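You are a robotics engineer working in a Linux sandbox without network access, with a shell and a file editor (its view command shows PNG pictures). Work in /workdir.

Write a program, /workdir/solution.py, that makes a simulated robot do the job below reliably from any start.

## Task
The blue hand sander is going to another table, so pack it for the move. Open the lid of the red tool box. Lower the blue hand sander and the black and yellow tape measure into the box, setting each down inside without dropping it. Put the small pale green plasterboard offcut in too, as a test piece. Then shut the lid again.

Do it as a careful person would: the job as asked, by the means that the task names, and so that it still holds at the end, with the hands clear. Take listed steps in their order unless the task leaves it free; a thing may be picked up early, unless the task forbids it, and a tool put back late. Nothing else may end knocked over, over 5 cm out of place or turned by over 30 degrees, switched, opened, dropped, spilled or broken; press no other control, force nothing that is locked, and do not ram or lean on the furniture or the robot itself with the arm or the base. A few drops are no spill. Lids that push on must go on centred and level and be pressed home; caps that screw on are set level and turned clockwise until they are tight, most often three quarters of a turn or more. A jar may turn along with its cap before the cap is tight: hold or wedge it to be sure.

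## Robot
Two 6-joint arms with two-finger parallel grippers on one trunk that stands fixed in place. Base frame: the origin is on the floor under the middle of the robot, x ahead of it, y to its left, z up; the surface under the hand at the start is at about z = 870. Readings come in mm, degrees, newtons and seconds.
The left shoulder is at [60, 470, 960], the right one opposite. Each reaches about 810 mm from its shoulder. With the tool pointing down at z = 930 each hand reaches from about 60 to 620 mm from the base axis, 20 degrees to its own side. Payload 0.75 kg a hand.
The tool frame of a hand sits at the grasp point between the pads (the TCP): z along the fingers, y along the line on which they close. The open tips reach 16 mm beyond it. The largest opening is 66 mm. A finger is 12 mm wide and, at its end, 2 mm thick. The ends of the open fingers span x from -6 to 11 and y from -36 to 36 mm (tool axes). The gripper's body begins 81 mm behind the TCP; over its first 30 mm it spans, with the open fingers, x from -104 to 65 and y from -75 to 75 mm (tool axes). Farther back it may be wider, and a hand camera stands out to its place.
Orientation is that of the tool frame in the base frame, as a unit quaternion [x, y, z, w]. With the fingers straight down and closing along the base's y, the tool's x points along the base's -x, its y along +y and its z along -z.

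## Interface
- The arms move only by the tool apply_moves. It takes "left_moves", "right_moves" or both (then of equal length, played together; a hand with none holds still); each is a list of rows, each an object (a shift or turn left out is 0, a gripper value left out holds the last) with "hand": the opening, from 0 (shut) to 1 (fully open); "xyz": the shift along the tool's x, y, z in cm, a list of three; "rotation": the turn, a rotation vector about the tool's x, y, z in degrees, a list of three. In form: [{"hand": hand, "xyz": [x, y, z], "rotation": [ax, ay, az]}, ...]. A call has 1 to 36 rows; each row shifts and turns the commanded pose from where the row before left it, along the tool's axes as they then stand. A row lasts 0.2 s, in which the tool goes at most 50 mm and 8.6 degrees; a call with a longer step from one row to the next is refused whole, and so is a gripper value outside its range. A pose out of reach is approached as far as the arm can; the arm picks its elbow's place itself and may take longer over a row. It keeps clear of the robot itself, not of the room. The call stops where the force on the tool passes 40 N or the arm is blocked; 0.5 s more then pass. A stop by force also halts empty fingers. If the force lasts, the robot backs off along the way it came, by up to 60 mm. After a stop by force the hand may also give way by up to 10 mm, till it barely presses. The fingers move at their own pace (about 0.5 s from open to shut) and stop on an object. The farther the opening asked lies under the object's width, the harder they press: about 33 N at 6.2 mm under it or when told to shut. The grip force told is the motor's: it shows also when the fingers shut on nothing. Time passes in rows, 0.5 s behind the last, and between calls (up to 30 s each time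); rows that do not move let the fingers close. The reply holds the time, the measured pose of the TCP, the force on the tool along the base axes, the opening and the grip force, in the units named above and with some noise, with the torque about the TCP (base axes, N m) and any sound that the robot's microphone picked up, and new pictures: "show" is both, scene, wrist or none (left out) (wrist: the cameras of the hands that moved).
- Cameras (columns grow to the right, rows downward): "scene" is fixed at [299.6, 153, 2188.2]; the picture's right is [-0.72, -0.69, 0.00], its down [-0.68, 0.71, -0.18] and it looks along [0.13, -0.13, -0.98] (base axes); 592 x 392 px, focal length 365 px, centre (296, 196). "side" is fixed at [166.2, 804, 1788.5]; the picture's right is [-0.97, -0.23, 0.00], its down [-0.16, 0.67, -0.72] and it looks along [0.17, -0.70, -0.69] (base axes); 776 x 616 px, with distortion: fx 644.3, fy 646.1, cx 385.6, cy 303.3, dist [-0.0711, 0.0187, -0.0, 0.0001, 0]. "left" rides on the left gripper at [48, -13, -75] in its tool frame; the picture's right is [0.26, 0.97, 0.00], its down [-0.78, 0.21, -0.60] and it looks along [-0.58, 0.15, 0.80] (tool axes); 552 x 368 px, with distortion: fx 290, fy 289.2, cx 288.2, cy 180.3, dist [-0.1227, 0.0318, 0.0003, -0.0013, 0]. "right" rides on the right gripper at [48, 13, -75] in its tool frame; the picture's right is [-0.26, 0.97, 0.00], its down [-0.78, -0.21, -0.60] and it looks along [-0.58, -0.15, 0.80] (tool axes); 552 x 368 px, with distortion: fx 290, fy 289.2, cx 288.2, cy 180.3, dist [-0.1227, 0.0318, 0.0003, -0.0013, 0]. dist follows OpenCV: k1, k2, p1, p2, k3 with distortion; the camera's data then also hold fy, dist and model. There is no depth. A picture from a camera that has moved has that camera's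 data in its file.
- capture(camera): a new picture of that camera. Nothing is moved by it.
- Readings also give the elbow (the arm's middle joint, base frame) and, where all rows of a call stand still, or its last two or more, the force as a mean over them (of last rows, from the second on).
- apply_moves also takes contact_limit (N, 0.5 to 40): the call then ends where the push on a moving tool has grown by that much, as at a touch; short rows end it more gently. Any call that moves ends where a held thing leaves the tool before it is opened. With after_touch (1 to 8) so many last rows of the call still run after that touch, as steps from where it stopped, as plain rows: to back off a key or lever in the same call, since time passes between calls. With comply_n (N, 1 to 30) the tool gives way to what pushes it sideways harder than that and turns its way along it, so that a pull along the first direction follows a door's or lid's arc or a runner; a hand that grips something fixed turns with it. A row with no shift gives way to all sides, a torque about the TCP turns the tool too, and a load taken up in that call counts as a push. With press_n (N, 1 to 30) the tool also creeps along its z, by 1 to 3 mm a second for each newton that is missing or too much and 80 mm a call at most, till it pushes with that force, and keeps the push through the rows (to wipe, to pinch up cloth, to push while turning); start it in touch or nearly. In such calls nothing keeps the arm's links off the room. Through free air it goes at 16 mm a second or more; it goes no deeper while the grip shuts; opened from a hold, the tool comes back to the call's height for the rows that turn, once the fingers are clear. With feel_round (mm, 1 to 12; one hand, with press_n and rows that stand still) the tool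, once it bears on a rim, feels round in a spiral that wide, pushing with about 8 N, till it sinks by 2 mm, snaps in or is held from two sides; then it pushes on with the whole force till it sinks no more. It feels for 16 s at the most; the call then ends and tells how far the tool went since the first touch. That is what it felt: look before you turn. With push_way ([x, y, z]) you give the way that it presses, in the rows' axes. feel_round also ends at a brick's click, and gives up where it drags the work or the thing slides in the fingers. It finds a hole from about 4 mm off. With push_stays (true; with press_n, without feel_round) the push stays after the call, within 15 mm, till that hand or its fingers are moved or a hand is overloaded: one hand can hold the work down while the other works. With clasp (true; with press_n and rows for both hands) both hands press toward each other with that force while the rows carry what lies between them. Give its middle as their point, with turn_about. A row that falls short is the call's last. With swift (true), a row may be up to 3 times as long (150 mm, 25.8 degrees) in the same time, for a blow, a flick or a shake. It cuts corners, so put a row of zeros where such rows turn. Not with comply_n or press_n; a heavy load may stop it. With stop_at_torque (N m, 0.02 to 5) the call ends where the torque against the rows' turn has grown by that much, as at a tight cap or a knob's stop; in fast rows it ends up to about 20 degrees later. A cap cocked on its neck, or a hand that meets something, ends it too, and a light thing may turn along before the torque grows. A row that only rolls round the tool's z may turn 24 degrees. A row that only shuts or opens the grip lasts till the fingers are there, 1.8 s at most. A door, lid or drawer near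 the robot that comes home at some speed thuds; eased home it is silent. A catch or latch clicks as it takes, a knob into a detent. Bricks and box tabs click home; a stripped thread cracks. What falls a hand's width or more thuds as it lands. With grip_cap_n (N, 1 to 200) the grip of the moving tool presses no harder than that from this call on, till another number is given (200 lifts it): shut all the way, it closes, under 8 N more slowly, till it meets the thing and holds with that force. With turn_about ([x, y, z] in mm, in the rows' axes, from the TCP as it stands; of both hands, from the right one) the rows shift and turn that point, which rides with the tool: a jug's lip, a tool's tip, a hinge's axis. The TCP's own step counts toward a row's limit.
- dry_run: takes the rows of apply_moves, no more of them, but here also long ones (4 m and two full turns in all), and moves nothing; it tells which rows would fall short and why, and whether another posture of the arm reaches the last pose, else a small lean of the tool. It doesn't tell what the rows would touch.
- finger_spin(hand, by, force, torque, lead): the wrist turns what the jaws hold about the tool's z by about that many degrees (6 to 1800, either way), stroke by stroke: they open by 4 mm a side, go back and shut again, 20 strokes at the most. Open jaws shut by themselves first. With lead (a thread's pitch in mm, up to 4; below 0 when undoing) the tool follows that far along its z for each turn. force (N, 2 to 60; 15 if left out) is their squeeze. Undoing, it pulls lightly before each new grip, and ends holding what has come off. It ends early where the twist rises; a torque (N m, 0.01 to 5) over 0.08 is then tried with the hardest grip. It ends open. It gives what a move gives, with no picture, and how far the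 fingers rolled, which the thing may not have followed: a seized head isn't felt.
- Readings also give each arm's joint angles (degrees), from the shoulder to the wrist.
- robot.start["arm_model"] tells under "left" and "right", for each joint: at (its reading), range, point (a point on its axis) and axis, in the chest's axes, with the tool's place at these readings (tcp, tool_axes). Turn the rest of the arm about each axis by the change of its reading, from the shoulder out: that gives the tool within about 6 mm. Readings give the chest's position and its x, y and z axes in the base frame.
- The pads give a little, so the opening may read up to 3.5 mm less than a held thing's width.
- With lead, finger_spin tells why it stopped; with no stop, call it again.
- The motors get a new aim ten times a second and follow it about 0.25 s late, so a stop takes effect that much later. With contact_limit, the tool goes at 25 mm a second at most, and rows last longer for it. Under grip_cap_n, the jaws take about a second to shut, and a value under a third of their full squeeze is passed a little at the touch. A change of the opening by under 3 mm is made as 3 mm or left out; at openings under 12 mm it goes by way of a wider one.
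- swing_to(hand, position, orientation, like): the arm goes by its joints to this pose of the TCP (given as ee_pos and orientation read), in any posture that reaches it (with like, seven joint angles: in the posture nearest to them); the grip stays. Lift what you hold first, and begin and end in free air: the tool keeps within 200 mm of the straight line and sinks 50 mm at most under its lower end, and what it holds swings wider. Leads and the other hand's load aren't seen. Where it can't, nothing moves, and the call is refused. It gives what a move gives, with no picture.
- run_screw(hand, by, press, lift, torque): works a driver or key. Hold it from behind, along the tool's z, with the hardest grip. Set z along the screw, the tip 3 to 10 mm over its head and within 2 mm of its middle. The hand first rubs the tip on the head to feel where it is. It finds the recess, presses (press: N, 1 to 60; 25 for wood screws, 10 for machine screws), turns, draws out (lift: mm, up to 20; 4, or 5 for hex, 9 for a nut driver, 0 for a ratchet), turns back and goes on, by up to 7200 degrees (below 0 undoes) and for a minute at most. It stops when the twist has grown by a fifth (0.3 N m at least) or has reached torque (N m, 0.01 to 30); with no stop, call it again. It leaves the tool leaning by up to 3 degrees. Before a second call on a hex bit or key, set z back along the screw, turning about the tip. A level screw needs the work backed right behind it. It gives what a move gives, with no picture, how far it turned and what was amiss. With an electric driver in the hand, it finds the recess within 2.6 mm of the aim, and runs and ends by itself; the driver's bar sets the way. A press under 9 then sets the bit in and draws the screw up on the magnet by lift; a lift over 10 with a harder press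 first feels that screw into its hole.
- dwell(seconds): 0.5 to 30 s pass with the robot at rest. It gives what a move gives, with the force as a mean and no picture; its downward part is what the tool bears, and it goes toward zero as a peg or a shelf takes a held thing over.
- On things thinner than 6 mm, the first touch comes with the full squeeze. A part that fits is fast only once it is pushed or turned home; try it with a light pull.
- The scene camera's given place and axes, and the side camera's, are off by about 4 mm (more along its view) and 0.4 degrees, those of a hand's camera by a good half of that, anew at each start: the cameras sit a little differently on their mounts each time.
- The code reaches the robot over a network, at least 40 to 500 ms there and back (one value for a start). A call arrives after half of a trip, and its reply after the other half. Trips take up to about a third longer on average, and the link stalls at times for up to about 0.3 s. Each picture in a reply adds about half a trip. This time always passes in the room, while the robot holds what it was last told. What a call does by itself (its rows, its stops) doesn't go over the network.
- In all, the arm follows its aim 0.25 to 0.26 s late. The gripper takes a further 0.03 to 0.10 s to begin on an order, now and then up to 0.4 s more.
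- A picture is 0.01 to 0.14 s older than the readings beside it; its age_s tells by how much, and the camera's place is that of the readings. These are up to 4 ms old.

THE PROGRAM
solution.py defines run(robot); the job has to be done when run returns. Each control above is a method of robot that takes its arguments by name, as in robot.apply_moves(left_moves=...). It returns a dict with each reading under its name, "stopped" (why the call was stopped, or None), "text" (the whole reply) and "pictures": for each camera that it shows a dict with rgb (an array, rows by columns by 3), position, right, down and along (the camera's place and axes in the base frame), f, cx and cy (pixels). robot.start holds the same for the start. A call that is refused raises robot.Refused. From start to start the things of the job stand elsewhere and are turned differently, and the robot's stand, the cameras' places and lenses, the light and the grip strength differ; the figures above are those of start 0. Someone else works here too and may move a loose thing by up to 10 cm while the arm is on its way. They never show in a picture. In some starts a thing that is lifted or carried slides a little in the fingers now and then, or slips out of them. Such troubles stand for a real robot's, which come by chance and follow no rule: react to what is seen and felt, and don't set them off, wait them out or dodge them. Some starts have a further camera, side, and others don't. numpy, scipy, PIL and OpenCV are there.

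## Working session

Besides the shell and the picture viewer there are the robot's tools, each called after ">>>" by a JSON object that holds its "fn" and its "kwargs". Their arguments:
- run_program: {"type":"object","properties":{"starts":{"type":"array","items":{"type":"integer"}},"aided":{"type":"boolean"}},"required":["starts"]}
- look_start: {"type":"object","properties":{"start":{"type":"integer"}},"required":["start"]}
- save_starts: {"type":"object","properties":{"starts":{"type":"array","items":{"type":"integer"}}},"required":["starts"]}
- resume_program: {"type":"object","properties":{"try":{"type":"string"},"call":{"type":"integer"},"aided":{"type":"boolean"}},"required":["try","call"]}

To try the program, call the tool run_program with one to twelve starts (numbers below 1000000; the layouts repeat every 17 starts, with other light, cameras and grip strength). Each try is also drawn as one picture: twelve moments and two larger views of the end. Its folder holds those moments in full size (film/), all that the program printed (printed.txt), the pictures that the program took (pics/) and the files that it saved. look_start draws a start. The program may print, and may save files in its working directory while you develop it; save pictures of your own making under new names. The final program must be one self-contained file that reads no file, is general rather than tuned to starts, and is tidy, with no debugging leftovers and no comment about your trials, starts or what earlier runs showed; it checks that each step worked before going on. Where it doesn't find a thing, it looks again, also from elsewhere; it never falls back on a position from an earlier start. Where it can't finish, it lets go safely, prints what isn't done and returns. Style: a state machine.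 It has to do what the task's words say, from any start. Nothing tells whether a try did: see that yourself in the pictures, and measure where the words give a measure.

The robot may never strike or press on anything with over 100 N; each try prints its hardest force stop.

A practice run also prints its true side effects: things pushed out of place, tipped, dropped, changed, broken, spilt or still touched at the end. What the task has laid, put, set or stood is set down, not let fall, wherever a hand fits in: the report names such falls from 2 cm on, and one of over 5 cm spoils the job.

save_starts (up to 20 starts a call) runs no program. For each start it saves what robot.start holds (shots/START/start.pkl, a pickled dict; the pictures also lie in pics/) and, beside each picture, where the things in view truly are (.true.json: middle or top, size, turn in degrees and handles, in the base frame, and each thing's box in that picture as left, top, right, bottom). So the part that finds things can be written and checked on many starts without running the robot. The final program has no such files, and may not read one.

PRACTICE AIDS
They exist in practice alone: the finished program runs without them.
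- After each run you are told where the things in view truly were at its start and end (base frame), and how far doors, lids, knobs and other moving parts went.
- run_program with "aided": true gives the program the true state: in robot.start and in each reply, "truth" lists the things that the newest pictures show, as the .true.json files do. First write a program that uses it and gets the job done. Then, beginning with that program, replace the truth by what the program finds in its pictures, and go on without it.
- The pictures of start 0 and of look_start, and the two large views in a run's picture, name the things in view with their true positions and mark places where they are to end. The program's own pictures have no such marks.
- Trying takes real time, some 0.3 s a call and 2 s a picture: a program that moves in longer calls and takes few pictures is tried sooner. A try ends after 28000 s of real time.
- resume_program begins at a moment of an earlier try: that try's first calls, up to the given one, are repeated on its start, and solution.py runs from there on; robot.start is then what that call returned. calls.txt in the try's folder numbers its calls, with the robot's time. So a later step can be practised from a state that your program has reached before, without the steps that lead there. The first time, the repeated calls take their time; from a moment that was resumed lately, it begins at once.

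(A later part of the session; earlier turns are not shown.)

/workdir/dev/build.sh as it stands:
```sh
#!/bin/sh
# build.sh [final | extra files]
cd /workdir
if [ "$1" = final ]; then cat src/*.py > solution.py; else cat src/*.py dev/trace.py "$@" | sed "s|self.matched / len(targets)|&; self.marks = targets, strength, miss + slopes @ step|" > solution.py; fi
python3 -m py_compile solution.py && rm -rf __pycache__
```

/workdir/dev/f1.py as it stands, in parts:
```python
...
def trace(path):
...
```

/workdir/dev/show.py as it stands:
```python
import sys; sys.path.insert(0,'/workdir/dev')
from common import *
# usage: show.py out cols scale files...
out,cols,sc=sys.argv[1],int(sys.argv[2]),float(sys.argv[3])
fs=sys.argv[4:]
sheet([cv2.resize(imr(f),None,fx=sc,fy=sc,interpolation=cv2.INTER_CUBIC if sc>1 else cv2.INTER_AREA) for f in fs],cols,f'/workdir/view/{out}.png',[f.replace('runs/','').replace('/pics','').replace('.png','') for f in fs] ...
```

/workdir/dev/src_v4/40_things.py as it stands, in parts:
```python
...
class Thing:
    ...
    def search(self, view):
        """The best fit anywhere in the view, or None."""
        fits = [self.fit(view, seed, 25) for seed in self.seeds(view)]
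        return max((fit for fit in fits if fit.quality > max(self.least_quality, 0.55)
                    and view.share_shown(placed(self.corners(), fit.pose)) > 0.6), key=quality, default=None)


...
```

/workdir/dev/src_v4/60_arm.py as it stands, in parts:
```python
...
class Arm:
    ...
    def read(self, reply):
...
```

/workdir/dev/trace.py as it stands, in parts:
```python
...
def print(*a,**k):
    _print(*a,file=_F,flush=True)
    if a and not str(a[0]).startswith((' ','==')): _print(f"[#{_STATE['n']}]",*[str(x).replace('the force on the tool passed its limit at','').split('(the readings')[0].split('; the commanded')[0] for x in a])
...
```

View /workdir/runs/048_start595016/film.png

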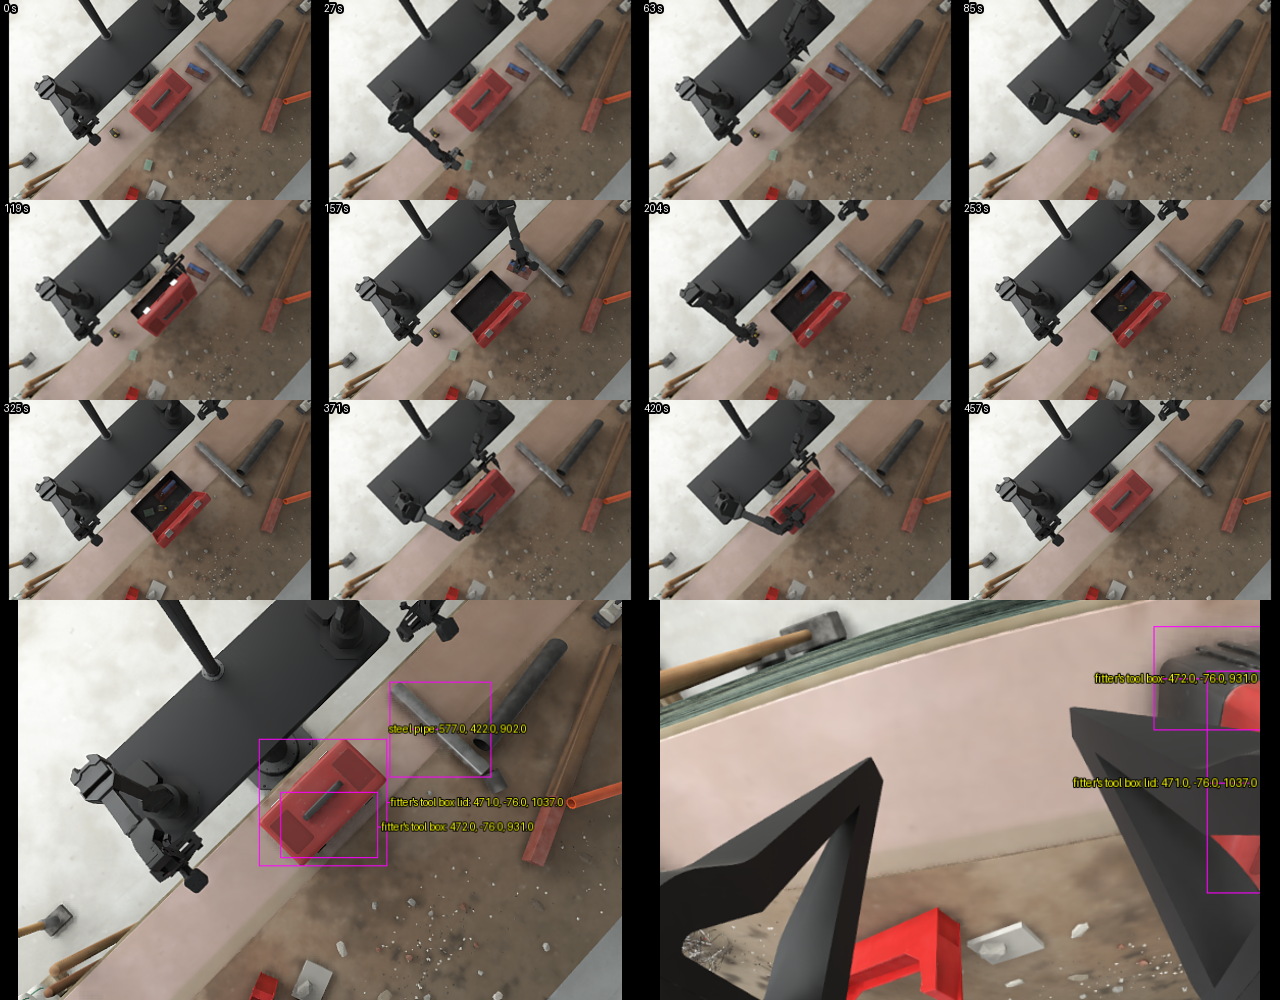

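View /workdir/runs/048_start367216/film.png

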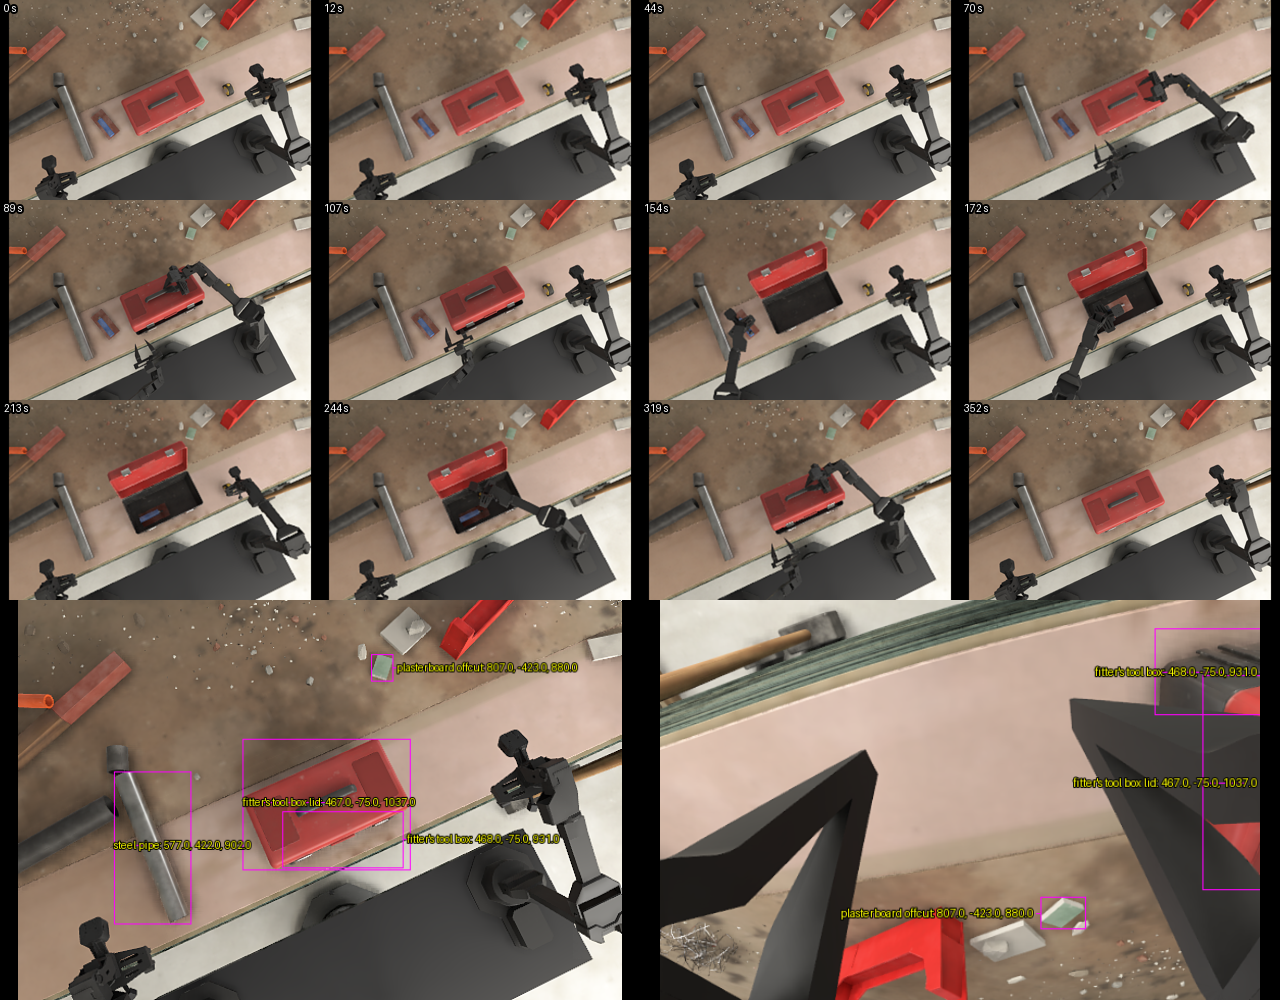

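```bash
cd /workdir; cat > solution.py <<'EOF'
import numpy as np, cv2
def run(robot):
    s=robot.start
    print({k:v for k,v in s.items() if k.startswith('right') or k=='clock'})
    for c in ('right','scene'):
        p=robot.capture(camera=c)['pictures'][c]
        cv2.imwrite(f'at_{c}.png',np.asarray(p['rgb'])[:,:,::-1])
    for t in s.get('truth',[]):
        if 'lid' in t['name']: print(t)
EOF
```

```text
(no output)
```

>>> {"fn": "resume_program", "kwargs": {"try": "048_start595016", "call": 206, "aided": true}}

```text
start 595016: the program ran to its end; ended at 380 s after 2 calls; force stops 0; side effects: tool box lid is still touched; picture: runs/049_start595016/film.png
truly, at the start (base frame, mm): fitter's tool box lid middle [464.0, -73.0, 1037.0], turned to -0.0 degrees (shut 0.0, open 105.0); hand sander middle [503.0, 276.0, 911.0], turned 17.0 degrees; fitter's tool box middle [465.0, -73.0, 931.0], turned -88.0 degrees; tape measure middle [391.0, -465.0, 903.0], turned 0.0 degrees; plasterboard offcut middle [719.0, -457.0, 880.0], turned -62.0 degrees; steel pipe middle [577.0, 422.0, 902.0], turned -90.0 degrees
truly, at the end (base frame, mm): fitter's tool box lid middle [495.0, -76.0, 1076.0], turned to 23.7 degrees (shut 0.0, open 105.0); hand sander middle [435.0, 7.0, 915.0], turned -90.0 degrees; fitter's tool box middle [470.0, -76.0, 931.0], turned -90.0 degrees; tape measure middle [507.0, -103.0, 907.0], turned 44.0 degrees; plasterboard offcut middle [458.0, -191.0, 880.0], turned -119.0 degrees; steel pipe middle [577.0, 422.0, 902.0], turned -90.0 degrees; plaster crumb middle [859.0, -200.0, 879.0], turned -40.0 degrees
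truly, parts that move: fitter's tool box lid turns from 0 (shut) to 105 (open) degrees: -0 at the start, -0 to 105 on the way, 23.7 at the end
{'clock': 379.2, 'right_ee_pos': [506.7, -115.4, 1116.0], 'right_orientation': [-0.636, 0.639, 0.329, 0.28], 'right_wrist_force': [2.0, 3.0, -2.6], 'right_mean force': [3.53, 1.68, -3.63], 'right_ft_torque': [0.17, -0.38, -0.31], 'right_finger_gap': 20.4, 'right_gripper_force': 34.0, 'right_joint angles': [23.5, 30.9, 0.0, 48.8, 48.1, 82.1, -65.2], 'right_elbow': [247.9, -387.8, 1187.1], "right joints allow a turn about the tool's z of": [240.0, -110.0]}
{'name': "fitter's tool box lid", 'centre': [495.0, -76.0, 1076.0], 'handles': [[384.0, -76.0, 1085.0]], 'moves': 'turns', 'axis': [0.0, 1.0, 0.0], 'pivot': [576.0, -76.0, 994.0], 'now': 23.7, 'shut_open': [0.0, 105.0]}
```

```bash
cd /workdir; ls runs/049_start595016 runs/048_start595016/pics | head -60; python dev/show.py a 2 1.4 runs/049_start595016/at_right.png runs/049_start595016/at_scene.png
```

```text
runs/048_start595016/pics:
000_left.json
000_left.png
000_right.json
000_right.png
000_scene.json
000_scene.png
000_side.json
000_side.png
001_scene.json
001_scene.png
004_left.json
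004_left.png
005_scene.json
005_scene.png
009_right.json
009_right.png
010_scene.json
010_scene.png
014_right.json
014_right.png
031_scene.json
031_scene.png
037_right.json
037_right.png
057_scene.json
057_scene.png
067_scene.json
067_scene.png
082_scene.json
082_scene.png
084_left.json
084_left.png
088_left.json
088_left.png
097_scene.json
097_scene.png
100_left.json
100_left.png
101_scene.json
101_scene.png
119_scene.json
119_scene.png
121_right.json
121_right.png
123_right.json
123_right.png
132_scene.json
132_scene.png
135_right.json
135_right.png
137_scene.json
137_scene.png
158_scene.json
158_scene.png
160_right.json
160_right.png
166_right.json
166_right.png
185_scene.json
```

View /workdir/view/a.png

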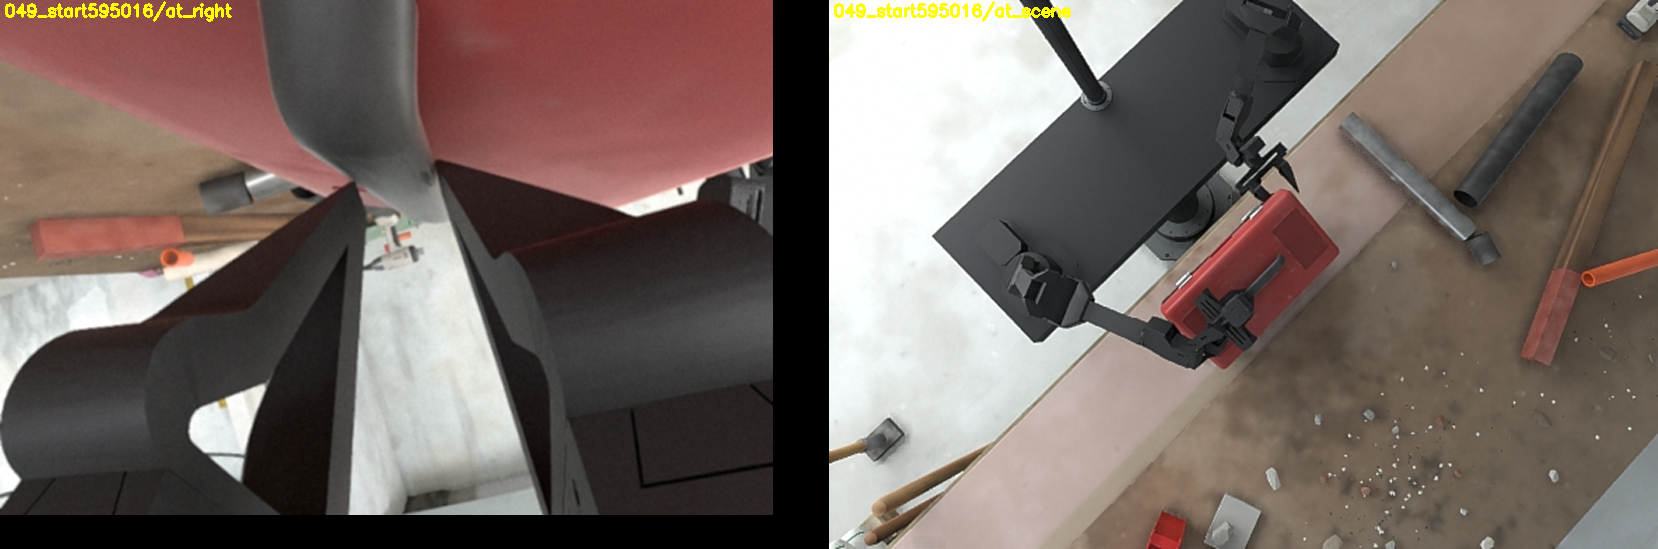

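```bash
cd /workdir && cat dev/hg.py | head -40; for d in runs/044* runs/045*; do grep -B4 "grip<take_handle" $d/trace.txt | grep -A0 "relax<take_handle\|grip<take_handle" | awk -v d=$(basename $d) '{print d,$0}' | grep -v "g5[0-9]\.[0-9] F.*XX" | cut -c1-150 | grep "grip<" | grep -v " g5" ; done
```

```text
import re,glob,sys,pickle,numpy as np
for d in sorted(glob.glob(sys.argv[1])):
    L=open(d+'/trace.txt').read().split('\n'); log=[x for x in pickle.load(open(d+'/log.pkl','rb'))[1] if x[0]!='state']
    def ang(n):
        for m,k,r in log[n-1::-1]:
            for t in r.get('truth') or []:
                if 'lid' in t['name']: return t['now']
    out=d[-11:]
    for i,l in enumerate(L):
        if ' seen ' in l: seen=l
        if 'grip<take_handle' in l and 'take_handle<' in L[i-1] and 'travel' not in L[i-1]:
            n=int(re.search(r'#(\d+)',l).group(1)); ns=int(re.search(r'#(\d+)',seen).group(1))
            e=re.search(r' e(\[.*?\])',L[i-1]).group(1); g=re.search(r' g([\d.]+)',l).group(1)
            a=re.search(r'float64\((.*?)\)',seen).group(1); z=re.search(r"(\d+)\.\]",seen).group(1)
            out+=f" | {l.split()[2]} seen {a} z{z} true {ang(ns)}>{ang(n-1)}>{ang(n)} e{re.sub(' +',' ',e)} g{g}"
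    print(out)
044_start188    #56 t102 l grip<take_handle n2 p[ 454.   66. 1074.] e[-0.4 -0.6 -1.3] r0.4 lag4.2 g22.3 F[-1  4  4]
044_start188    #218 t356 l grip<take_handle n2 p[ 496.   77. 1111.] e[-0.6 -2.1 -0.2] r0.6 lag-8.1 g22.3 F[-4  2  0]
044_start189    #20 t48 r grip<take_handle n2 p[ 415.  -79. 1065.] e[-1.3  0.7 -1.4] r0.3 lag1.5 g22.2 F[ 3  2 10]
044_start189    #217 t332 r grip<take_handle n2 p[ 453.  -88. 1100.] e[ 0.2  0.6 -0.4] r0.5 lag-0.9 g22.2 F[4 0 6]
044_start190    #37 t83 l grip<take_handle n2 p[ 412.   45. 1068.] e[-4.1 -2.4 -3.2] r0.4 lag2.7 g22.4 F[0 0 7]
044_start190    #263 t472 l grip<take_handle n2 p[ 451.   58. 1099.] e[-4.2 -3.3  0.5] r0.7 lag-3.8 g22.2 F[-13   8  -1]
044_start191    #56 t94 r grip<take_handle n2 p[ 420. -121. 1072.] e[-1.   2.4 -1.7] r1.0 lag-4.0 g22.2 F[-5 -3  2]
044_start191    #219 t335 r grip<take_handle n2 p[ 464. -121. 1105.] e[-2.9  1.6 -0.3] r0.6 lag-3.6 g22.3 F[-9 -3  0]
044_start192    #55 t123 r grip<take_handle n2 p[ 439. -124. 1070.] e[-1.5  1.3 -3. ] r0.7 lag-2.6 g22.4 F[-18  -6   0]
044_start192    #229 t422 r grip<take_handle n2 p[ 479. -121. 1110.] e[-1.2 -0.8  0.8] r0.5 lag-19.3 g22.1 F[-2  0 -2]
044_start193    #35 t78 r grip<take_handle n2 p[ 463. -112. 1069.] e[-0.8  0.6 -1.6] r0.4 lag4.7 g22.4 F[10  5 12]
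044_start193    #193 t348 r grip<take_handle n2 p[ 498. -118. 1105.] e[ 1.4 -0.4 -1. ] r0.6 lag-12.5 g22.1 F[22  7 10]
044_start194    #21 t49 r grip<take_handle n2 p[ 377. -144. 1071.] e[-1.2  1.  -2. ] r0.5 lag0.2 g22.3 F[ 0 -3  6]
044_start194    #223 t362 r grip<take_handle n2 p[ 411. -153. 1100.] e[ 0.9 -0.7 -0.2] r0.5 lag-8.3 g22.1 F[18  8 10]
044_start195    #56 t119 l grip<take_handle n2 p[ 401.   28. 1072.] e[ 1.6  0.8 -0.9] r0.5 lag2.3 g22.4 F[ 7 -2 10]
044_start195    #216 t410 l grip<take_handle n2 p[ 438.   33. 1107.] e[ 2.1 -0.4  0.7] r0.5 lag-5.0 g22.3 F[-10  11  -1]
044_start196    #68 t122 r grip<take_handle n2 p[ 361. -147. 1065.] e[-2.3  2.4 -1.4] r0.4 lag2.0 g21.8 F[-1 -1  7]
044_start196    #226 t397 r grip<take_handle n2 p[ 399. -162. 1100.] e[-1.5  0.6  0.6] r0.4 lag-8.1 g22.2 F[16  8 10]
044_start200    #56 t126 r grip<take_handle n2 p[ 374.  -72. 1069.] e[-2.   1.3 -2.5] r0.3 lag0.6 g22.2 F[-1  0  4]
044_start200    #235 t460 r grip<take_handle n2 p[ 419.  -66. 1102.] e[-2.3  2.2  0.3] r0.6 lag2.5 g22.2 F[-4 -4  4]
044_start203    #38 t78 r grip<take_handle n2 p[ 459. -106. 1073.] e[-1.7  1.6 -1.4] r0.5 lag0.2 g22.4 F[-2 -2  4]
044_start203    #194 t333 r grip<take_handle n2 p[ 497. -115. 1106.] e[-0.4  0.   0.5] r0.3 lag-19.8 g22.1 F[26 11  8]
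044_start8007    #20 t52 r grip<take_handle n2 p[ 451.  -45. 1065.] e[-1.2  1.1 -1.5] r0.1 lag4.3 g22.4 F[-3 -3  3]
044_start8007    #181 t343 r grip<take_handle n2 p[ 482.  -58. 1099.] e[-0.8  0.8  0.4] r0.4 lag-0.2 g22.1 F[-9 -6  0]
045_start142    #47 t93 r grip<take_handle n2 p[ 468. -107. 1068.] e[-0.6  0.5 -2. ] r0.3 lag3.7 g22.4 F[-2 -2  5]
045_start142    #210 t382 r grip<take_handle n2 p[ 509. -113. 1108.] e[ 0.4  0.7 -0.2] r0.3 lag-13.6 g22.1 F[-3 -1  0]
045_start190    #36 t81 l grip<take_handle n2 p[ 413.   45. 1068.] e[-4.  -2.8 -2.5] r0.5 lag1.2 g22.4 F[-3 -1  3]
045_start190    #187 t363 l grip<take_handle n2 p[ 456.   57. 1102.] e[-3.9 -4.1  1. ] r0.8 lag-4.6 g22.2 F[-6  4  0]
045_start197    #42 t89 r grip<take_handle n2 p[ 420.  -77. 1071.] e[-2.4  3.4 -2.4] r0.6 lag-0.6 g22.3 F[-2  1  3]
045_start197    #197 t370 r grip<take_handle n2 p[ 459.  -85. 1104.] e[-3.7  3.7 -0.1] r1.0 lag-0.4 g22.3 F[-10  -8   0]
045_start198    #58 t99 r grip<take_handle n2 p[ 395.  -98. 1071.] e[-2.5  2.6 -1.6] r0.4 lag0.8 g22.2 F[-1  1  5]
045_start198    #228 t352 r grip<take_handle n2 p[ 442.  -98. 1107.] e[-5.   3.3  1.2] r1.4 lag3.6 g22.3 F[-12  -6   1]
045_start199    #57 t95 l grip<take_handle n2 p[ 420.   85. 1071.] e[-0.1  0.1 -2.1] r0.6 lag1.6 g22.5 F[ 6 -1  8]
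045_start199    #220 t349 l grip<take_handle n2 p[ 461.   96. 1108.] e[ 0.8 -0.3 -2.4] r0.8 lag-3.2 g22.5 F[3 1 1]
045_start201    #67 t124 r grip<take_handle n2 p[ 373.  -54. 1063.] e[ 0.2 -0.2 -1.5] r0.4 lag3.5 g22.4 F[1 0 6]
045_start201    #245 t399 r grip<take_handle n2 p[ 408.  -65. 1096.] e[ 3.6 -1.5 -2. ] r0.7 lag-4.0 g22.1 F[-2 -3  1]
045_start202    #22 t50 r grip<take_handle n2 p[ 371.  -21. 1066.] e[-3.2  2.5 -0.9] r0.4 lag1.0 g22.3 F[0 0 6]
045_start202    #184 t303 r grip<take_handle n2 p[ 410.  -23. 1098.] e[-1.3  0.5 -0.1] r0.6 lag-3.1 g22.3 F[-3 -5  0]
045_start204    #22 t53 r grip<take_handle n2 p[ 446.  -55. 1068.] e[-1.4  1.7 -1.3] r0.3 lag1.0 g22.4 F[1 0 7]
045_start204    #199 t363 r grip<take_handle n2 p[ 474.  -66. 1094.] e[-1.7  1.9 -0.4] r0.5 lag0.6 g22.1 F[10  4 14]
045_start205    #65 t104 l grip<take_handle n2 p[ 441.   74. 1071.] e[-1.6 -0.8 -1.5] r0.4 lag3.1 g22.4 F[-2  3  5]
045_start205    #242 t366 l grip<take_handle n2 p[ 482.   84. 1105.] e[-1.9 -2.4  0.4] r0.3 lag-5.9 g22.1 F[2 2 4]
045_start206    #22 t54 r grip<take_handle n2 p[ 411.  -74. 1067.] e[-2.1  2.7 -2.4] r0.4 lag1.1 g22.3 F[-3 -3  3]
045_start206    #217 t388 r grip<take_handle n2 p[ 450.  -85. 1100.] e[-1.3  1.  -1.3] r0.4 lag-1.6 g22.1 F[-3 -3  0]
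045_start207    #38 t76 l grip<take_handle n2 p[ 414.   46. 1070.] e[-4.5 -2.8 -2.5] r0.6 lag2.4 g22.3 F[0 0 7]
045_start207    #204 t345 l grip<take_handle n2 p[ 453.   55. 1099.] e[-4.  -5.3 -0.8] r1.1 lag-4.5 g22.3 F[ 9 -7  8]
045_start208    #58 t96 r grip<take_handle n2 p[ 415. -124. 1068.] e[-0.3  1.  -1.2] r0.1 lag-0.3 g22.1 F[-7 -4  0]
045_start208    #219 t328 r grip<take_handle n2 p[ 453. -119. 1103.] e[ 1.3  0.5 -0.3] r0.5 lag-0.9 g22.2 F[-12  -6   0]
```

```bash
cd /workdir && dev/build.sh; for d in runs/0[2-4]*; do [ -f $d/trace.txt ] && grep -H "grip<take_handle" $d/trace.txt | grep -v " g5[0-9]" ; done | sed -E 's/.*runs\/([^/]*)\/.* g([0-9.]+) .*/\2 \1/' | sort -n | awk '{c[$1]++; if($1<21.8) s[$1]=s[$1]" "$2} END{for(k in c) print k,c[k],s[k]}' | sort -n; grep -n "take_handle" runs/044_start203/trace.txt | tail -12 | cut -c1-150
```

```text
21.8 6 
21.9 8 
22.0 61 
22.1 135 
22.2 60 
22.3 38 
22.4 19 
22.5 2 
22.6 1 
50:   #35 t74 r take_handle<raise_lid n3 p[ 459. -111. 1075.] e[-0.6  1.1  6.9] r0.8 lag1.7 g55.8 F[-15  -9   0]
51:   #36 t76 r take_handle<raise_lid n5 p[ 460. -108. 1074.] e[ 0.7  4.5 23.2] r3.1 lag24.6 g55.1 F[13  6 23]
52:   #37 t77 r relax<take_handle n1 p[ 460. -107. 1074.] e[-0.4  0.5  0.2] r0.3 lag1.8 g55.8 F[-2 -3  4]
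53:   #38 t78 r grip<take_handle n2 p[ 459. -106. 1073.] e[-1.7  1.6 -1.4] r0.5 lag0.2 g22.4 F[-2 -2  4]
242:   #187 t325 r travel<take_handle n11 p[ 507. -175. 1155.] e[ 2.6  0.4 -1.1] r0.7 lag-3.0 g65.7 F[-30  -8 -14]
243:   #188 t326 r grip<take_handle n2 p[ 508. -175. 1155.] e[ 3.   0.6 -0.6] r0.4 lag-2.5 g55.4 F[-28  -8 -15]
244:   #189 t327 r take_handle<lower_lid n2 p[ 505. -152. 1135.] e[ 2.5  0.1 -2.1] r0.6 lag-19.2 g55.4 F[33 11 13]
245:   #190 t328 r take_handle<lower_lid n3 p[ 501. -134. 1120.] e[ 0.6 -0.7 -1. ] r0.5 lag-10.9 g55.4 F[22  8 10]
246:   #191 t329 r take_handle<lower_lid n3 p[ 500. -115. 1105.] e[ 2.2 -1.5  0.2] r0.1 lag3.1 g55.4 F[11  3 12]
247:   #192 t331 r take_handle<lower_lid n3 p[ 498. -115. 1105.] e[-0.3 -1.1 10.5] r1.0 lag-10.1 g55.4 F[22  8 10]
248:   #193 t332 r relax<take_handle n1 p[ 497. -115. 1106.] e[-0.3 -0.1  0.3] r0.3 lag-20.0 g55.4 F[ 7  2 -2]
249:   #194 t333 r grip<take_handle n2 p[ 497. -115. 1106.] e[-0.4  0.   0.5] r0.3 lag-19.8 g22.1 F[26 11  8]
```

>>> {"fn": "run_program", "kwargs": {"starts": [595016], "aided": true}}

```text
start 595016: the program ran to its end; ended at 451 s after 245 calls; force stops 0; side effects: none; picture: runs/050_start595016/film.png
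truly, at the start (base frame, mm): fitter's tool box lid middle [464.0, -73.0, 1037.0], turned to -0.0 degrees (shut 0.0, open 105.0); hand sander middle [503.0, 276.0, 911.0], turned 17.0 degrees; fitter's tool box middle [465.0, -73.0, 931.0], turned -88.0 degrees; tape measure middle [391.0, -465.0, 903.0], turned 0.0 degrees; plasterboard offcut middle [719.0, -457.0, 880.0], turned -62.0 degrees; steel pipe middle [577.0, 422.0, 902.0], turned -90.0 degrees
truly, at the end (base frame, mm): fitter's tool box lid middle [474.0, -75.0, 1037.0], turned to -0.0 degrees (shut 0.0, open 105.0); hand sander middle [438.0, 11.0, 915.0], turned -89.0 degrees; fitter's tool box middle [475.0, -75.0, 931.0], turned -89.0 degrees; tape measure middle [512.0, -103.0, 907.0], turned 44.0 degrees; plasterboard offcut middle [464.0, -191.0, 880.0], turned 45.0 degrees; steel pipe middle [577.0, 422.0, 902.0], turned -90.0 degrees
truly, parts that move: fitter's tool box lid turns from 0 (shut) to 105 (open) degrees: -0 at the start, -0 to 105 on the way, -0 at the end
[#77] slid True q0.68 m73 x[-1.1  9.   1.8 -3.4 -2.6 -1.5]
[#206] lower_lid: the hand missed the lid's handle
[#245] the sander, the tape measure and the offcut are in the box, and its lid is shut
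rss 161 drag raise_lid pick set_down pick set_down pick set_down take_open_lid recover finish t=450.0
```

```bash
cd /workdir && sed -n '/== lower_lid/,$p' runs/050_start595016/trace.txt | cut -c1-170 | head -70; grep -n "calibrated" runs/050_start595016/trace.txt; grep -B12 -A3 "grip<take_handle.*g22" runs/050_start595016/trace.txt | head -16 | cut -c1-170; ls runs/050_start595016/fit*
```

```text
== lower_lid #188
   #189 t352 l turn_on_finger<lower_lid n10 p[ 404.  127. 1053.] e[ 1.6  4.4 -0.9] r0.7 lag-0.3 g49.9 F[ 0 -3  4]
   #190 t353 l settle<turn_on_finger n1 p[ 403.  125. 1048.] e[ 0.7  3.2 -6. ] r1.0 lag-6.3 g49.7 F[-7 15 -1]
   #191 t354 l settle<turn_on_finger n1 p[ 403.  124. 1049.] e[ 0.4  1.5 -4.5] r0.8 lag-22.3 g49.7 F[ 0  0 -9]
   #192 t355 l settle<turn_on_finger n1 p[ 402.  122. 1049.] e[-0.1 -0.5 -4.2] r0.7 lag-26.1 g49.7 F[  0   0 -12]
   #193 t356 l settle<turn_on_finger n1 p[ 401.  121. 1053.] e[-0.8 -1.1 -0.6] r0.5 lag-26.3 g49.8 F[  2   0 -13]
   #194 t359 r travel<view_of_lid n13 p[ 380. -246. 1226.] e[-0.4 -0.1 -0.9] r0.2 lag-0.8 g66.0 F[-14 -11 -21]
  #195 seen ('[469. -75. 871.] -0.3', np.float64(22.5)) q0.79 m143 x[ 0.8 -3.6  1.4 -0.6  0.6  0.   0.5]
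   #196 t363 r travel<take_handle n11 p[ 509. -175. 1158.] e[ 0.8 -0.2  1.2] r0.5 lag-0.7 g66.0 F[-22  -6 -11]
   #197 t364 r grip<take_handle n2 p[ 510. -174. 1158.] e[1.1 0.7 1.3] r0.1 lag-0.6 g56.0 F[-25  -7 -13]
   #198 t366 r take_handle<lower_lid n2 p[ 509. -153. 1139.] e[ 2.9 -0.6  1.7] r1.1 lag-16.4 g56.0 F[32 10 13]
   #199 t367 r take_handle<lower_lid n3 p[ 505. -132. 1114.] e[ 0.2  0.5 -8.2] r0.4 lag-13.4 g56.0 F[25  9 11]
   #200 t368 r settle<take_handle n1 p[ 501. -133. 1116.] e[-3.2 -0.7 -5.5] r1.6 lag-1.6 g56.0 F[-28 -10 -14]
   #201 t370 r settle<take_handle n1 p[ 502. -132. 1118.] e[-3.   0.4 -3.6] r1.2 lag-4.9 g56.0 F[-26 -10 -12]
   #202 t371 r settle<take_handle n1 p[ 504. -132. 1124.] e[-0.9  0.9  2.1] r0.3 lag-2.5 g56.0 F[-28  -9 -13]
   #203 t372 r take_handle<lower_lid n3 p[ 507. -116. 1111.] e[ 3.9 -2.6  5.4] r1.2 lag5.1 g55.9 F[ 8  2 11]
   #204 t374 r take_handle<lower_lid n4 p[ 505. -117. 1112.] e[ 2.  -3.6 21.8] r2.4 lag-5.9 g55.6 F[28 11 15]
   #205 t375 r relax<take_handle n1 p[ 505. -117. 1117.] e[-0.   0.   4.7] r0.6 lag-22.6 g56.0 F[ -6  -2 -11]
   #206 t376 r grip<take_handle n2 p[ 502. -117. 1125.] e[-2.6 -0.1 13.2] r1.4 lag-14.2 g0.0 F[7 4 2]
lower_lid: the hand missed the lid's handle
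== recover #206
   #207 t378 l wait<recover n2 p[ 400.  119. 1060.] e[-1.8 -2.8  6.8] r1.2 lag-18.9 g49.9 F[ 2 -5 -7]
   #208 t379 r wait<recover n2 p[ 503. -118. 1126.] e[-2.4 -0.4 13.6] r1.5 lag-13.8 g0.0 F[7 3 2]
   #209 t380 r grip<recover n2 p[ 503. -117. 1125.] e[-2.  -0.3 12.5] r1.4 lag-14.9 g55.8 F[-5 -1 -6]
   #210 t383 r back_off<recover n9 p[ 506. -143. 1136.] e[0.2 1.1 2.1] r0.9 lag-26.2 g55.8 F[-1  1 -8]
   #211 t384 r grip<recover n2 p[ 506. -144. 1140.] e[-0.4  0.7  5.8] r1.0 lag-22.6 g65.8 F[ -6  -1 -10]
   #212 t392 r travel<recover n32 p[ 300. -471. 1159.] e[-0.6 -1.5  0.9] r0.3 lag-1.3 g65.8 F[13  1 11]
   #213 t393 l grip<recover n2 p[ 400.  120. 1063.] e[-1.8 -2.5  9.3] r1.3 lag-16.4 g49.9 F[ 3 -5 -6]
  #214 box True [469. -75. 870.] 0.0 25.1 q0.94 m110 x[ 2.4 -0.9 -0.  -0.   0.   0.3  0.7]
== lower_lid #214
   #215 t395 l turn_on_finger<lower_lid n2 p[ 403.  120. 1058.] e[ 0.  -0.6  4.5] r0.8 lag0.9 g49.8 F[ 0 -1  5]
   #216 t396 l settle<turn_on_finger n1 p[ 404.  121. 1054.] e[ 0.1  0.3 -0.1] r0.3 lag0.2 g49.9 F[ 0 -1  5]
   #217 t399 r travel<view_of_lid n13 p[ 382. -245. 1226.] e[-0.2  0.8 -0.4] r0.7 lag-0.3 g65.8 F[-14 -10 -19]
  #218 seen ('[469. -75. 871.] 0.0', np.float64(22.3)) q0.78 m145 x[-0.8 -2.   1.4 -0.5  0.4 -0.1  0.4]
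   #219 t403 r travel<take_handle n11 p[ 509. -174. 1156.] e[ 0.4  0.6 -0.3] r0.7 lag-2.2 g65.8 F[-28  -8 -15]
   #220 t405 r grip<take_handle n2 p[ 510. -173. 1157.] e[1.6 1.3 0.4] r0.4 lag-1.5 g55.8 F[2 0 3]
   #221 t406 r take_handle<lower_lid n2 p[ 508. -152. 1139.] e[ 1.7 -0.1  1. ] r1.0 lag-16.8 g55.8 F[33 11 14]
   #222 t407 r take_handle<lower_lid n3 p[ 505. -133. 1115.] e[ 0.8 -0.7 -6.9] r0.4 lag-13.1 g55.8 F[23  9 10]
   #223 t408 r settle<take_handle n1 p[ 503. -133. 1117.] e[-1.9 -0.4 -4.3] r1.0 lag-3.7 g55.8 F[-27 -11 -14]
   #224 t410 r settle<take_handle n1 p[ 503. -131. 1120.] e[-1.   0.9 -1.9] r0.7 lag-5.2 g55.8 F[-12  -6  -5]
   #225 t411 r take_handle<lower_lid n3 p[ 503. -114. 1107.] e[ 0.5 -0.9  1.7] r0.3 lag2.8 g55.8 F[6 2 9]
   #226 t412 r take_handle<lower_lid n3 p[ 501. -115. 1107.] e[-1.6 -1.6 13.3] r1.1 lag-12.4 g55.6 F[28 12 14]
   #227 t414 r relax<take_handle n1 p[ 499. -116. 1112.] e[-1.9 -1.   4.5] r0.4 lag-20.8 g55.8 F[10  5  0]
   #228 t415 r grip<take_handle n2 p[ 499. -116. 1112.] e[-2.3 -1.1  4.7] r0.4 lag-20.6 g21.8 F[15  6  2]
== ease_shut #228
   #229 t417 l ease_shut n3 p[ 403.  121. 1041.] e[-0.7 -0.7  3.1] r0.3 lag2.0 g49.8 F[ 2 -3  6]
   #230 t419 l leave_lid<ease_shut n8 p[ 320.  122. 1041.] e[2.  0.9 3.4] r0.9 lag-12.3 g49.8 F[  4 -15  -6]
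   #231 t420 l grip<leave_lid n2 p[ 320.  124. 1041.] e[1.1 2.6 3.8] r0.7 lag-11.9 g65.8 F[  3 -15  -5]
   #232 t422 r swing_handle<turn_by_handle n3 p[ 488. -116. 1105.] e[-1.  -0.1  0.2] r0.5 lag-22.9 g21.8 F[28 12  6]
   #233 t423 r swing_handle<turn_by_handle n3 p[ 478. -116. 1097.] e[-1.  -0.4  1. ] r0.2 lag-20.5 g21.8 F[23 11  5]
   #234 t425 r swing_handle<turn_by_handle n3 p[ 470. -116. 1089.] e[-1.2 -0.2  1.4] r0.2 lag-18.0 g21.8 F[17  8  6]
   #235 t426 r swing_handle<turn_by_handle n2 p[ 466. -116. 1084.] e[-1.6 -0.5  0.9] r0.3 lag-16.8 g21.8 F[13  5  6]
   #236 t427 r swing_handle<ease_shut n1 p[ 465. -116. 1082.] e[-0.8 -0.5  0.9] r0.2 lag-15.7 g21.8 F[13  6  5]
   #237 t428 r swing_handle<ease_shut n1 p[ 462. -116. 1079.] e[-0.8 -0.4  1.1] r0.2 lag-15.3 g21.8 F[12  6  4]
   #238 t429 r swing_handle<ease_shut n1 p[ 462. -116. 1077.] e[ 0.6 -0.5  2. ] r0.4 lag-14.1 g21.8 F[16  9  6] heard: click
   #239 t431 r grip<leave_handle n2 p[ 464. -117. 1077.] e[ 2.7 -0.7  2.2] r1.0 lag-13.9 g55.9 F[16 10  4]
   #240 t432 r leave_handle<ease_shut n4 p[ 449. -178. 1122.] e[ 2.2 -0.3 -0.6] r0.3 lag-12.1 g55.9 F[17  8  5]
   #241 t438 r travel<leave_handle n25 p[ 299. -471. 1160.] e[-1.1 -1.1  1.6] r0.5 lag-0.6 g55.9 F[11  1  7]
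   #242 t441 r grip<leave_handle n2 p[ 299. -471. 1159.] e[-1.6 -1.5  1.5] r0.5 lag-0.7 g65.9 F[2 0 2]
== survey #242
   #243 t449 l travel<park n36 p[ 304.  467. 1147.] e[  4.1  -2.8 -10.7] r4.0 lag-17.0 g65.8 F[ 2 -1 -9]
   #244 t450 l travel<park n1 p[ 302.  470. 1156.] e[ 1.9 -0.2 -2. ] r0.6 lag-8.0 g65.8 F[ 2 -1 -8]
  #245 box True [471. -75. 870.] 0.4 0.0 q0.98 m120 x[ 2.7  0.2 -0.1 -0.   0.   0.3  0. ]
   hand sander True [436.  20. 875.] -89.6 True
   tape measure True [ 506. -100.  875.] -134.6 True
   plasterboard offcut True [ 457. -190.  875.] 45.4 True
== decide #245
== finish #245
the sander, the tape measure and the offcut are in the box, and its lid is shut
8:  calibrated left [-1.4 -0.8 -5.7] [ 0.  -0.   0.   1.2  1.6  4.3] q0.87 m174 x[ -4.8 -18.6  13.9  -1.   -1.3  -4.    0. ]
11:  calibrated right [-12.4  -0.5  -0.7] [-0.   0.   0.  -0.1 -1.2  2.1] q0.84 m173 x[-1.4 -3.7 -4.2 -1.   0.8  2.1  0. ]
   #27 t57 l grip<raise_lid n2 p[ 293.  470. 1159.] e[-7.2 -0.2  1.4] r0.4 lag-0.6 g50.1 F[-1  1 -6]
   #28 t65 l travel<raise_lid n36 p[ 283.  147. 1035.] e[-22.5  28.5  -0.2] r1.0 lag-0.0 g50.1 F[-2 12  3]
   #29 t66 l travel<raise_lid n2 p[ 303.  119. 1035.] e[-2.1  0.4 -1.1] r1.0 lag-0.8 g50.1 F[-3 13  1]
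   #30 t70 r travel<view_of_lid n14 p[ 364. -240. 1201.] e[ 1.9  1.3 -0.1] r0.6 lag0.2 g66.0 F[-13 -10 -18]
  #31 seen ('[460. -72. 868.] 1.9', np.float64(1.3)) q0.85 m175 x[ 2.4 -0.6 -2.  -0.1 -1.1 -0.2 -0.9]
   #32 t75 r travel<take_handle n15 p[ 451. -173. 1118.] e[ 2.  -0.3  0.1] r0.5 lag4.4 g66.0 F[4 1 8]
   #33 t76 r grip<take_handle n2 p[ 451. -173. 1118.] e[ 2.2 -0.3 -0.3] r0.4 lag4.0 g56.0 F[2 2 7]
   #34 t77 r take_handle<raise_lid n2 p[ 453. -149. 1095.] e[-0.1  0.2 -4.1] r0.6 lag-1.1 g56.0 F[-9 -5 -2]
   #35 t79 r take_handle<raise_lid n3 p[ 458. -130. 1087.] e[1.3 0.1 3.5] r0.7 lag-4.1 g56.0 F[-17  -9  -6]
   #36 t80 r take_handle<raise_lid n3 p[ 459. -109. 1073.] e[-0.9  1.2  4.7] r0.9 lag0.1 g55.9 F[-12  -6   0]
   #37 t82 r take_handle<raise_lid n4 p[ 460. -106. 1072.] e[ 0.6  4.8 18.7] r2.9 lag19.6 g55.4 F[14  7 21]
   #38 t83 r relax<take_handle n1 p[ 460. -104. 1073.] e[-0.7  2.   0.2] r0.5 lag1.3 g55.9 F[6 2 8]
   #39 t84 r grip<take_handle n2 p[ 458. -103. 1070.] e[-2.4  2.9 -2.1] r0.2 lag-1.0 g22.4 F[-2 -2  3]
   #40 t86 r swing_handle<turn_by_handle n3 p[ 460. -102. 1072.] e[-5.5  0.1 -7.3] r2.1 lag-8.7 g22.2 F[-21  -8  -9]
   #41 t87 r swing_handle<turn_by_handle n1 p[ 466. -102. 1076.] e[-1.4  0.7 -5.1] r1.0 lag-13.1 g22.2 F[-25  -9 -12]
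   #42 t88 r swing_handle<turn_by_handle n2 p[ 472. -102. 1084.] e[ 0.2  0.4 -2.4] r0.5 lag-15.2 g22.4 F[-26  -9 -14]
runs/050_start595016/fit001.png
runs/050_start595016/fit003.png
runs/050_start595016/fit007.png
runs/050_start595016/fit011.png
runs/050_start595016/fit026.png
runs/050_start595016/fit031.png
runs/050_start595016/fit045.png
runs/050_start595016/fit053.png
runs/050_start595016/fit064.png
runs/050_start595016/fit066.png
runs/050_start595016/fit068.png
runs/050_start595016/fit075.png
runs/050_start595016/fit077.png
runs/050_start595016/fit078.png
runs/050_start595016/fit080.png
runs/050_start595016/fit081.png
runs/050_start595016/fit097.png
runs/050_start595016/fit099.png
runs/050_start595016/fit101.png
runs/050_start595016/fit108.png
runs/050_start595016/fit111.png
runs/050_start595016/fit112.png
runs/050_start595016/fit129.png
runs/050_start595016/fit131.png
runs/050_start595016/fit137.png
runs/050_start595016/fit155.png
runs/050_start595016/fit158.png
runs/050_start595016/fit159.png
runs/050_start595016/fit176.png
runs/050_start595016/fit179.png
runs/050_start595016/fit195.png
runs/050_start595016/fit214.png
runs/050_start595016/fit218.png
runs/050_start595016/fit245.png
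```

```bash
cd /workdir && cat > dev/r1.py <<'EOF'
import re,glob,sys,numpy as np,collections
D=collections.defaultdict(list)
def P(l): return np.array(re.search(r' p\[(.*?)\]',l).group(1).split(),float)
def E(l): return np.array(re.search(r' e\[(.*?)\]',l).group(1).split(),float)
for d in sorted(sum((glob.glob(a) for a in sys.argv[1:]),[])):
    try: L=[l for l in open(d+'/trace.txt').read().split('\n') if ' lag' in l]
    except: continue
    for i,l in enumerate(L[:-1]):
        if ' relax<' in l and 'grip<' in L[i+1]:
            k=re.search(r'grip<(\w+)',L[i+1]).group(1); lag=float(re.search(r'lag(\S+)',l).group(1))
            D[k].append((E(L[i+1])[2],lag,d[-12:]))
for k,v in D.items():
    A=np.array([x[:2] for x in v]); print(k,len(v),'rise',np.percentile(A[:,0],[0,5,50,95,99,100]).round(1),'lag',np.percentile(A[:,1],[0,5,50,95,100]).round(1),sorted(v)[-4:])
EOF
python dev/r1.py 'runs/03[3-9]*' 'runs/04*'
```

```text
set_down 357 rise [-5.1 -2.2  0.1  0.5  2.4  5.7] lag [-18.8  -9.3   1.1   4.8   6.1] [(np.float64(2.8), -15.0, '044_start203'), (np.float64(3.0), -4.7, '034_start120'), (np.float64(3.5), -9.8, '034_start118'), (np.float64(5.7), -10.9, '044_start193')]
pick 145 rise [-0.9 -0.3  0.1  0.5  1.   1.2] lag [-3.7 -1.4  3.3  6.9 10.5] [(np.float64(0.7), 2.6, '036_start145'), (np.float64(0.9), -2.5, '034_start119'), (np.float64(1.0), -0.1, '036_start149'), (np.float64(1.2), 1.5, '037_start160')]
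_take 24 rise [-3.2 -3.  -0.8  1.   1.1  1.1] lag [-19.2 -17.2   0.6   3.7   5.6] [(np.float64(0.5), -10.4, '043_start174'), (np.float64(0.6), -10.6, '043_start179'), (np.float64(1.1), -19.2, '043_start175'), (np.float64(1.1), -4.9, '043_start180')]
take_handle 48 rise [-3.2 -2.5 -1.2  0.8  1.1  1.2] lag [-20.  -12.9   1.    5.9   6.5] [(np.float64(0.7), -5.4, '044_start195'), (np.float64(0.8), -19.3, '044_start192'), (np.float64(1.0), -5.3, '045_start190'), (np.float64(1.2), 2.9, '045_start198')]
```

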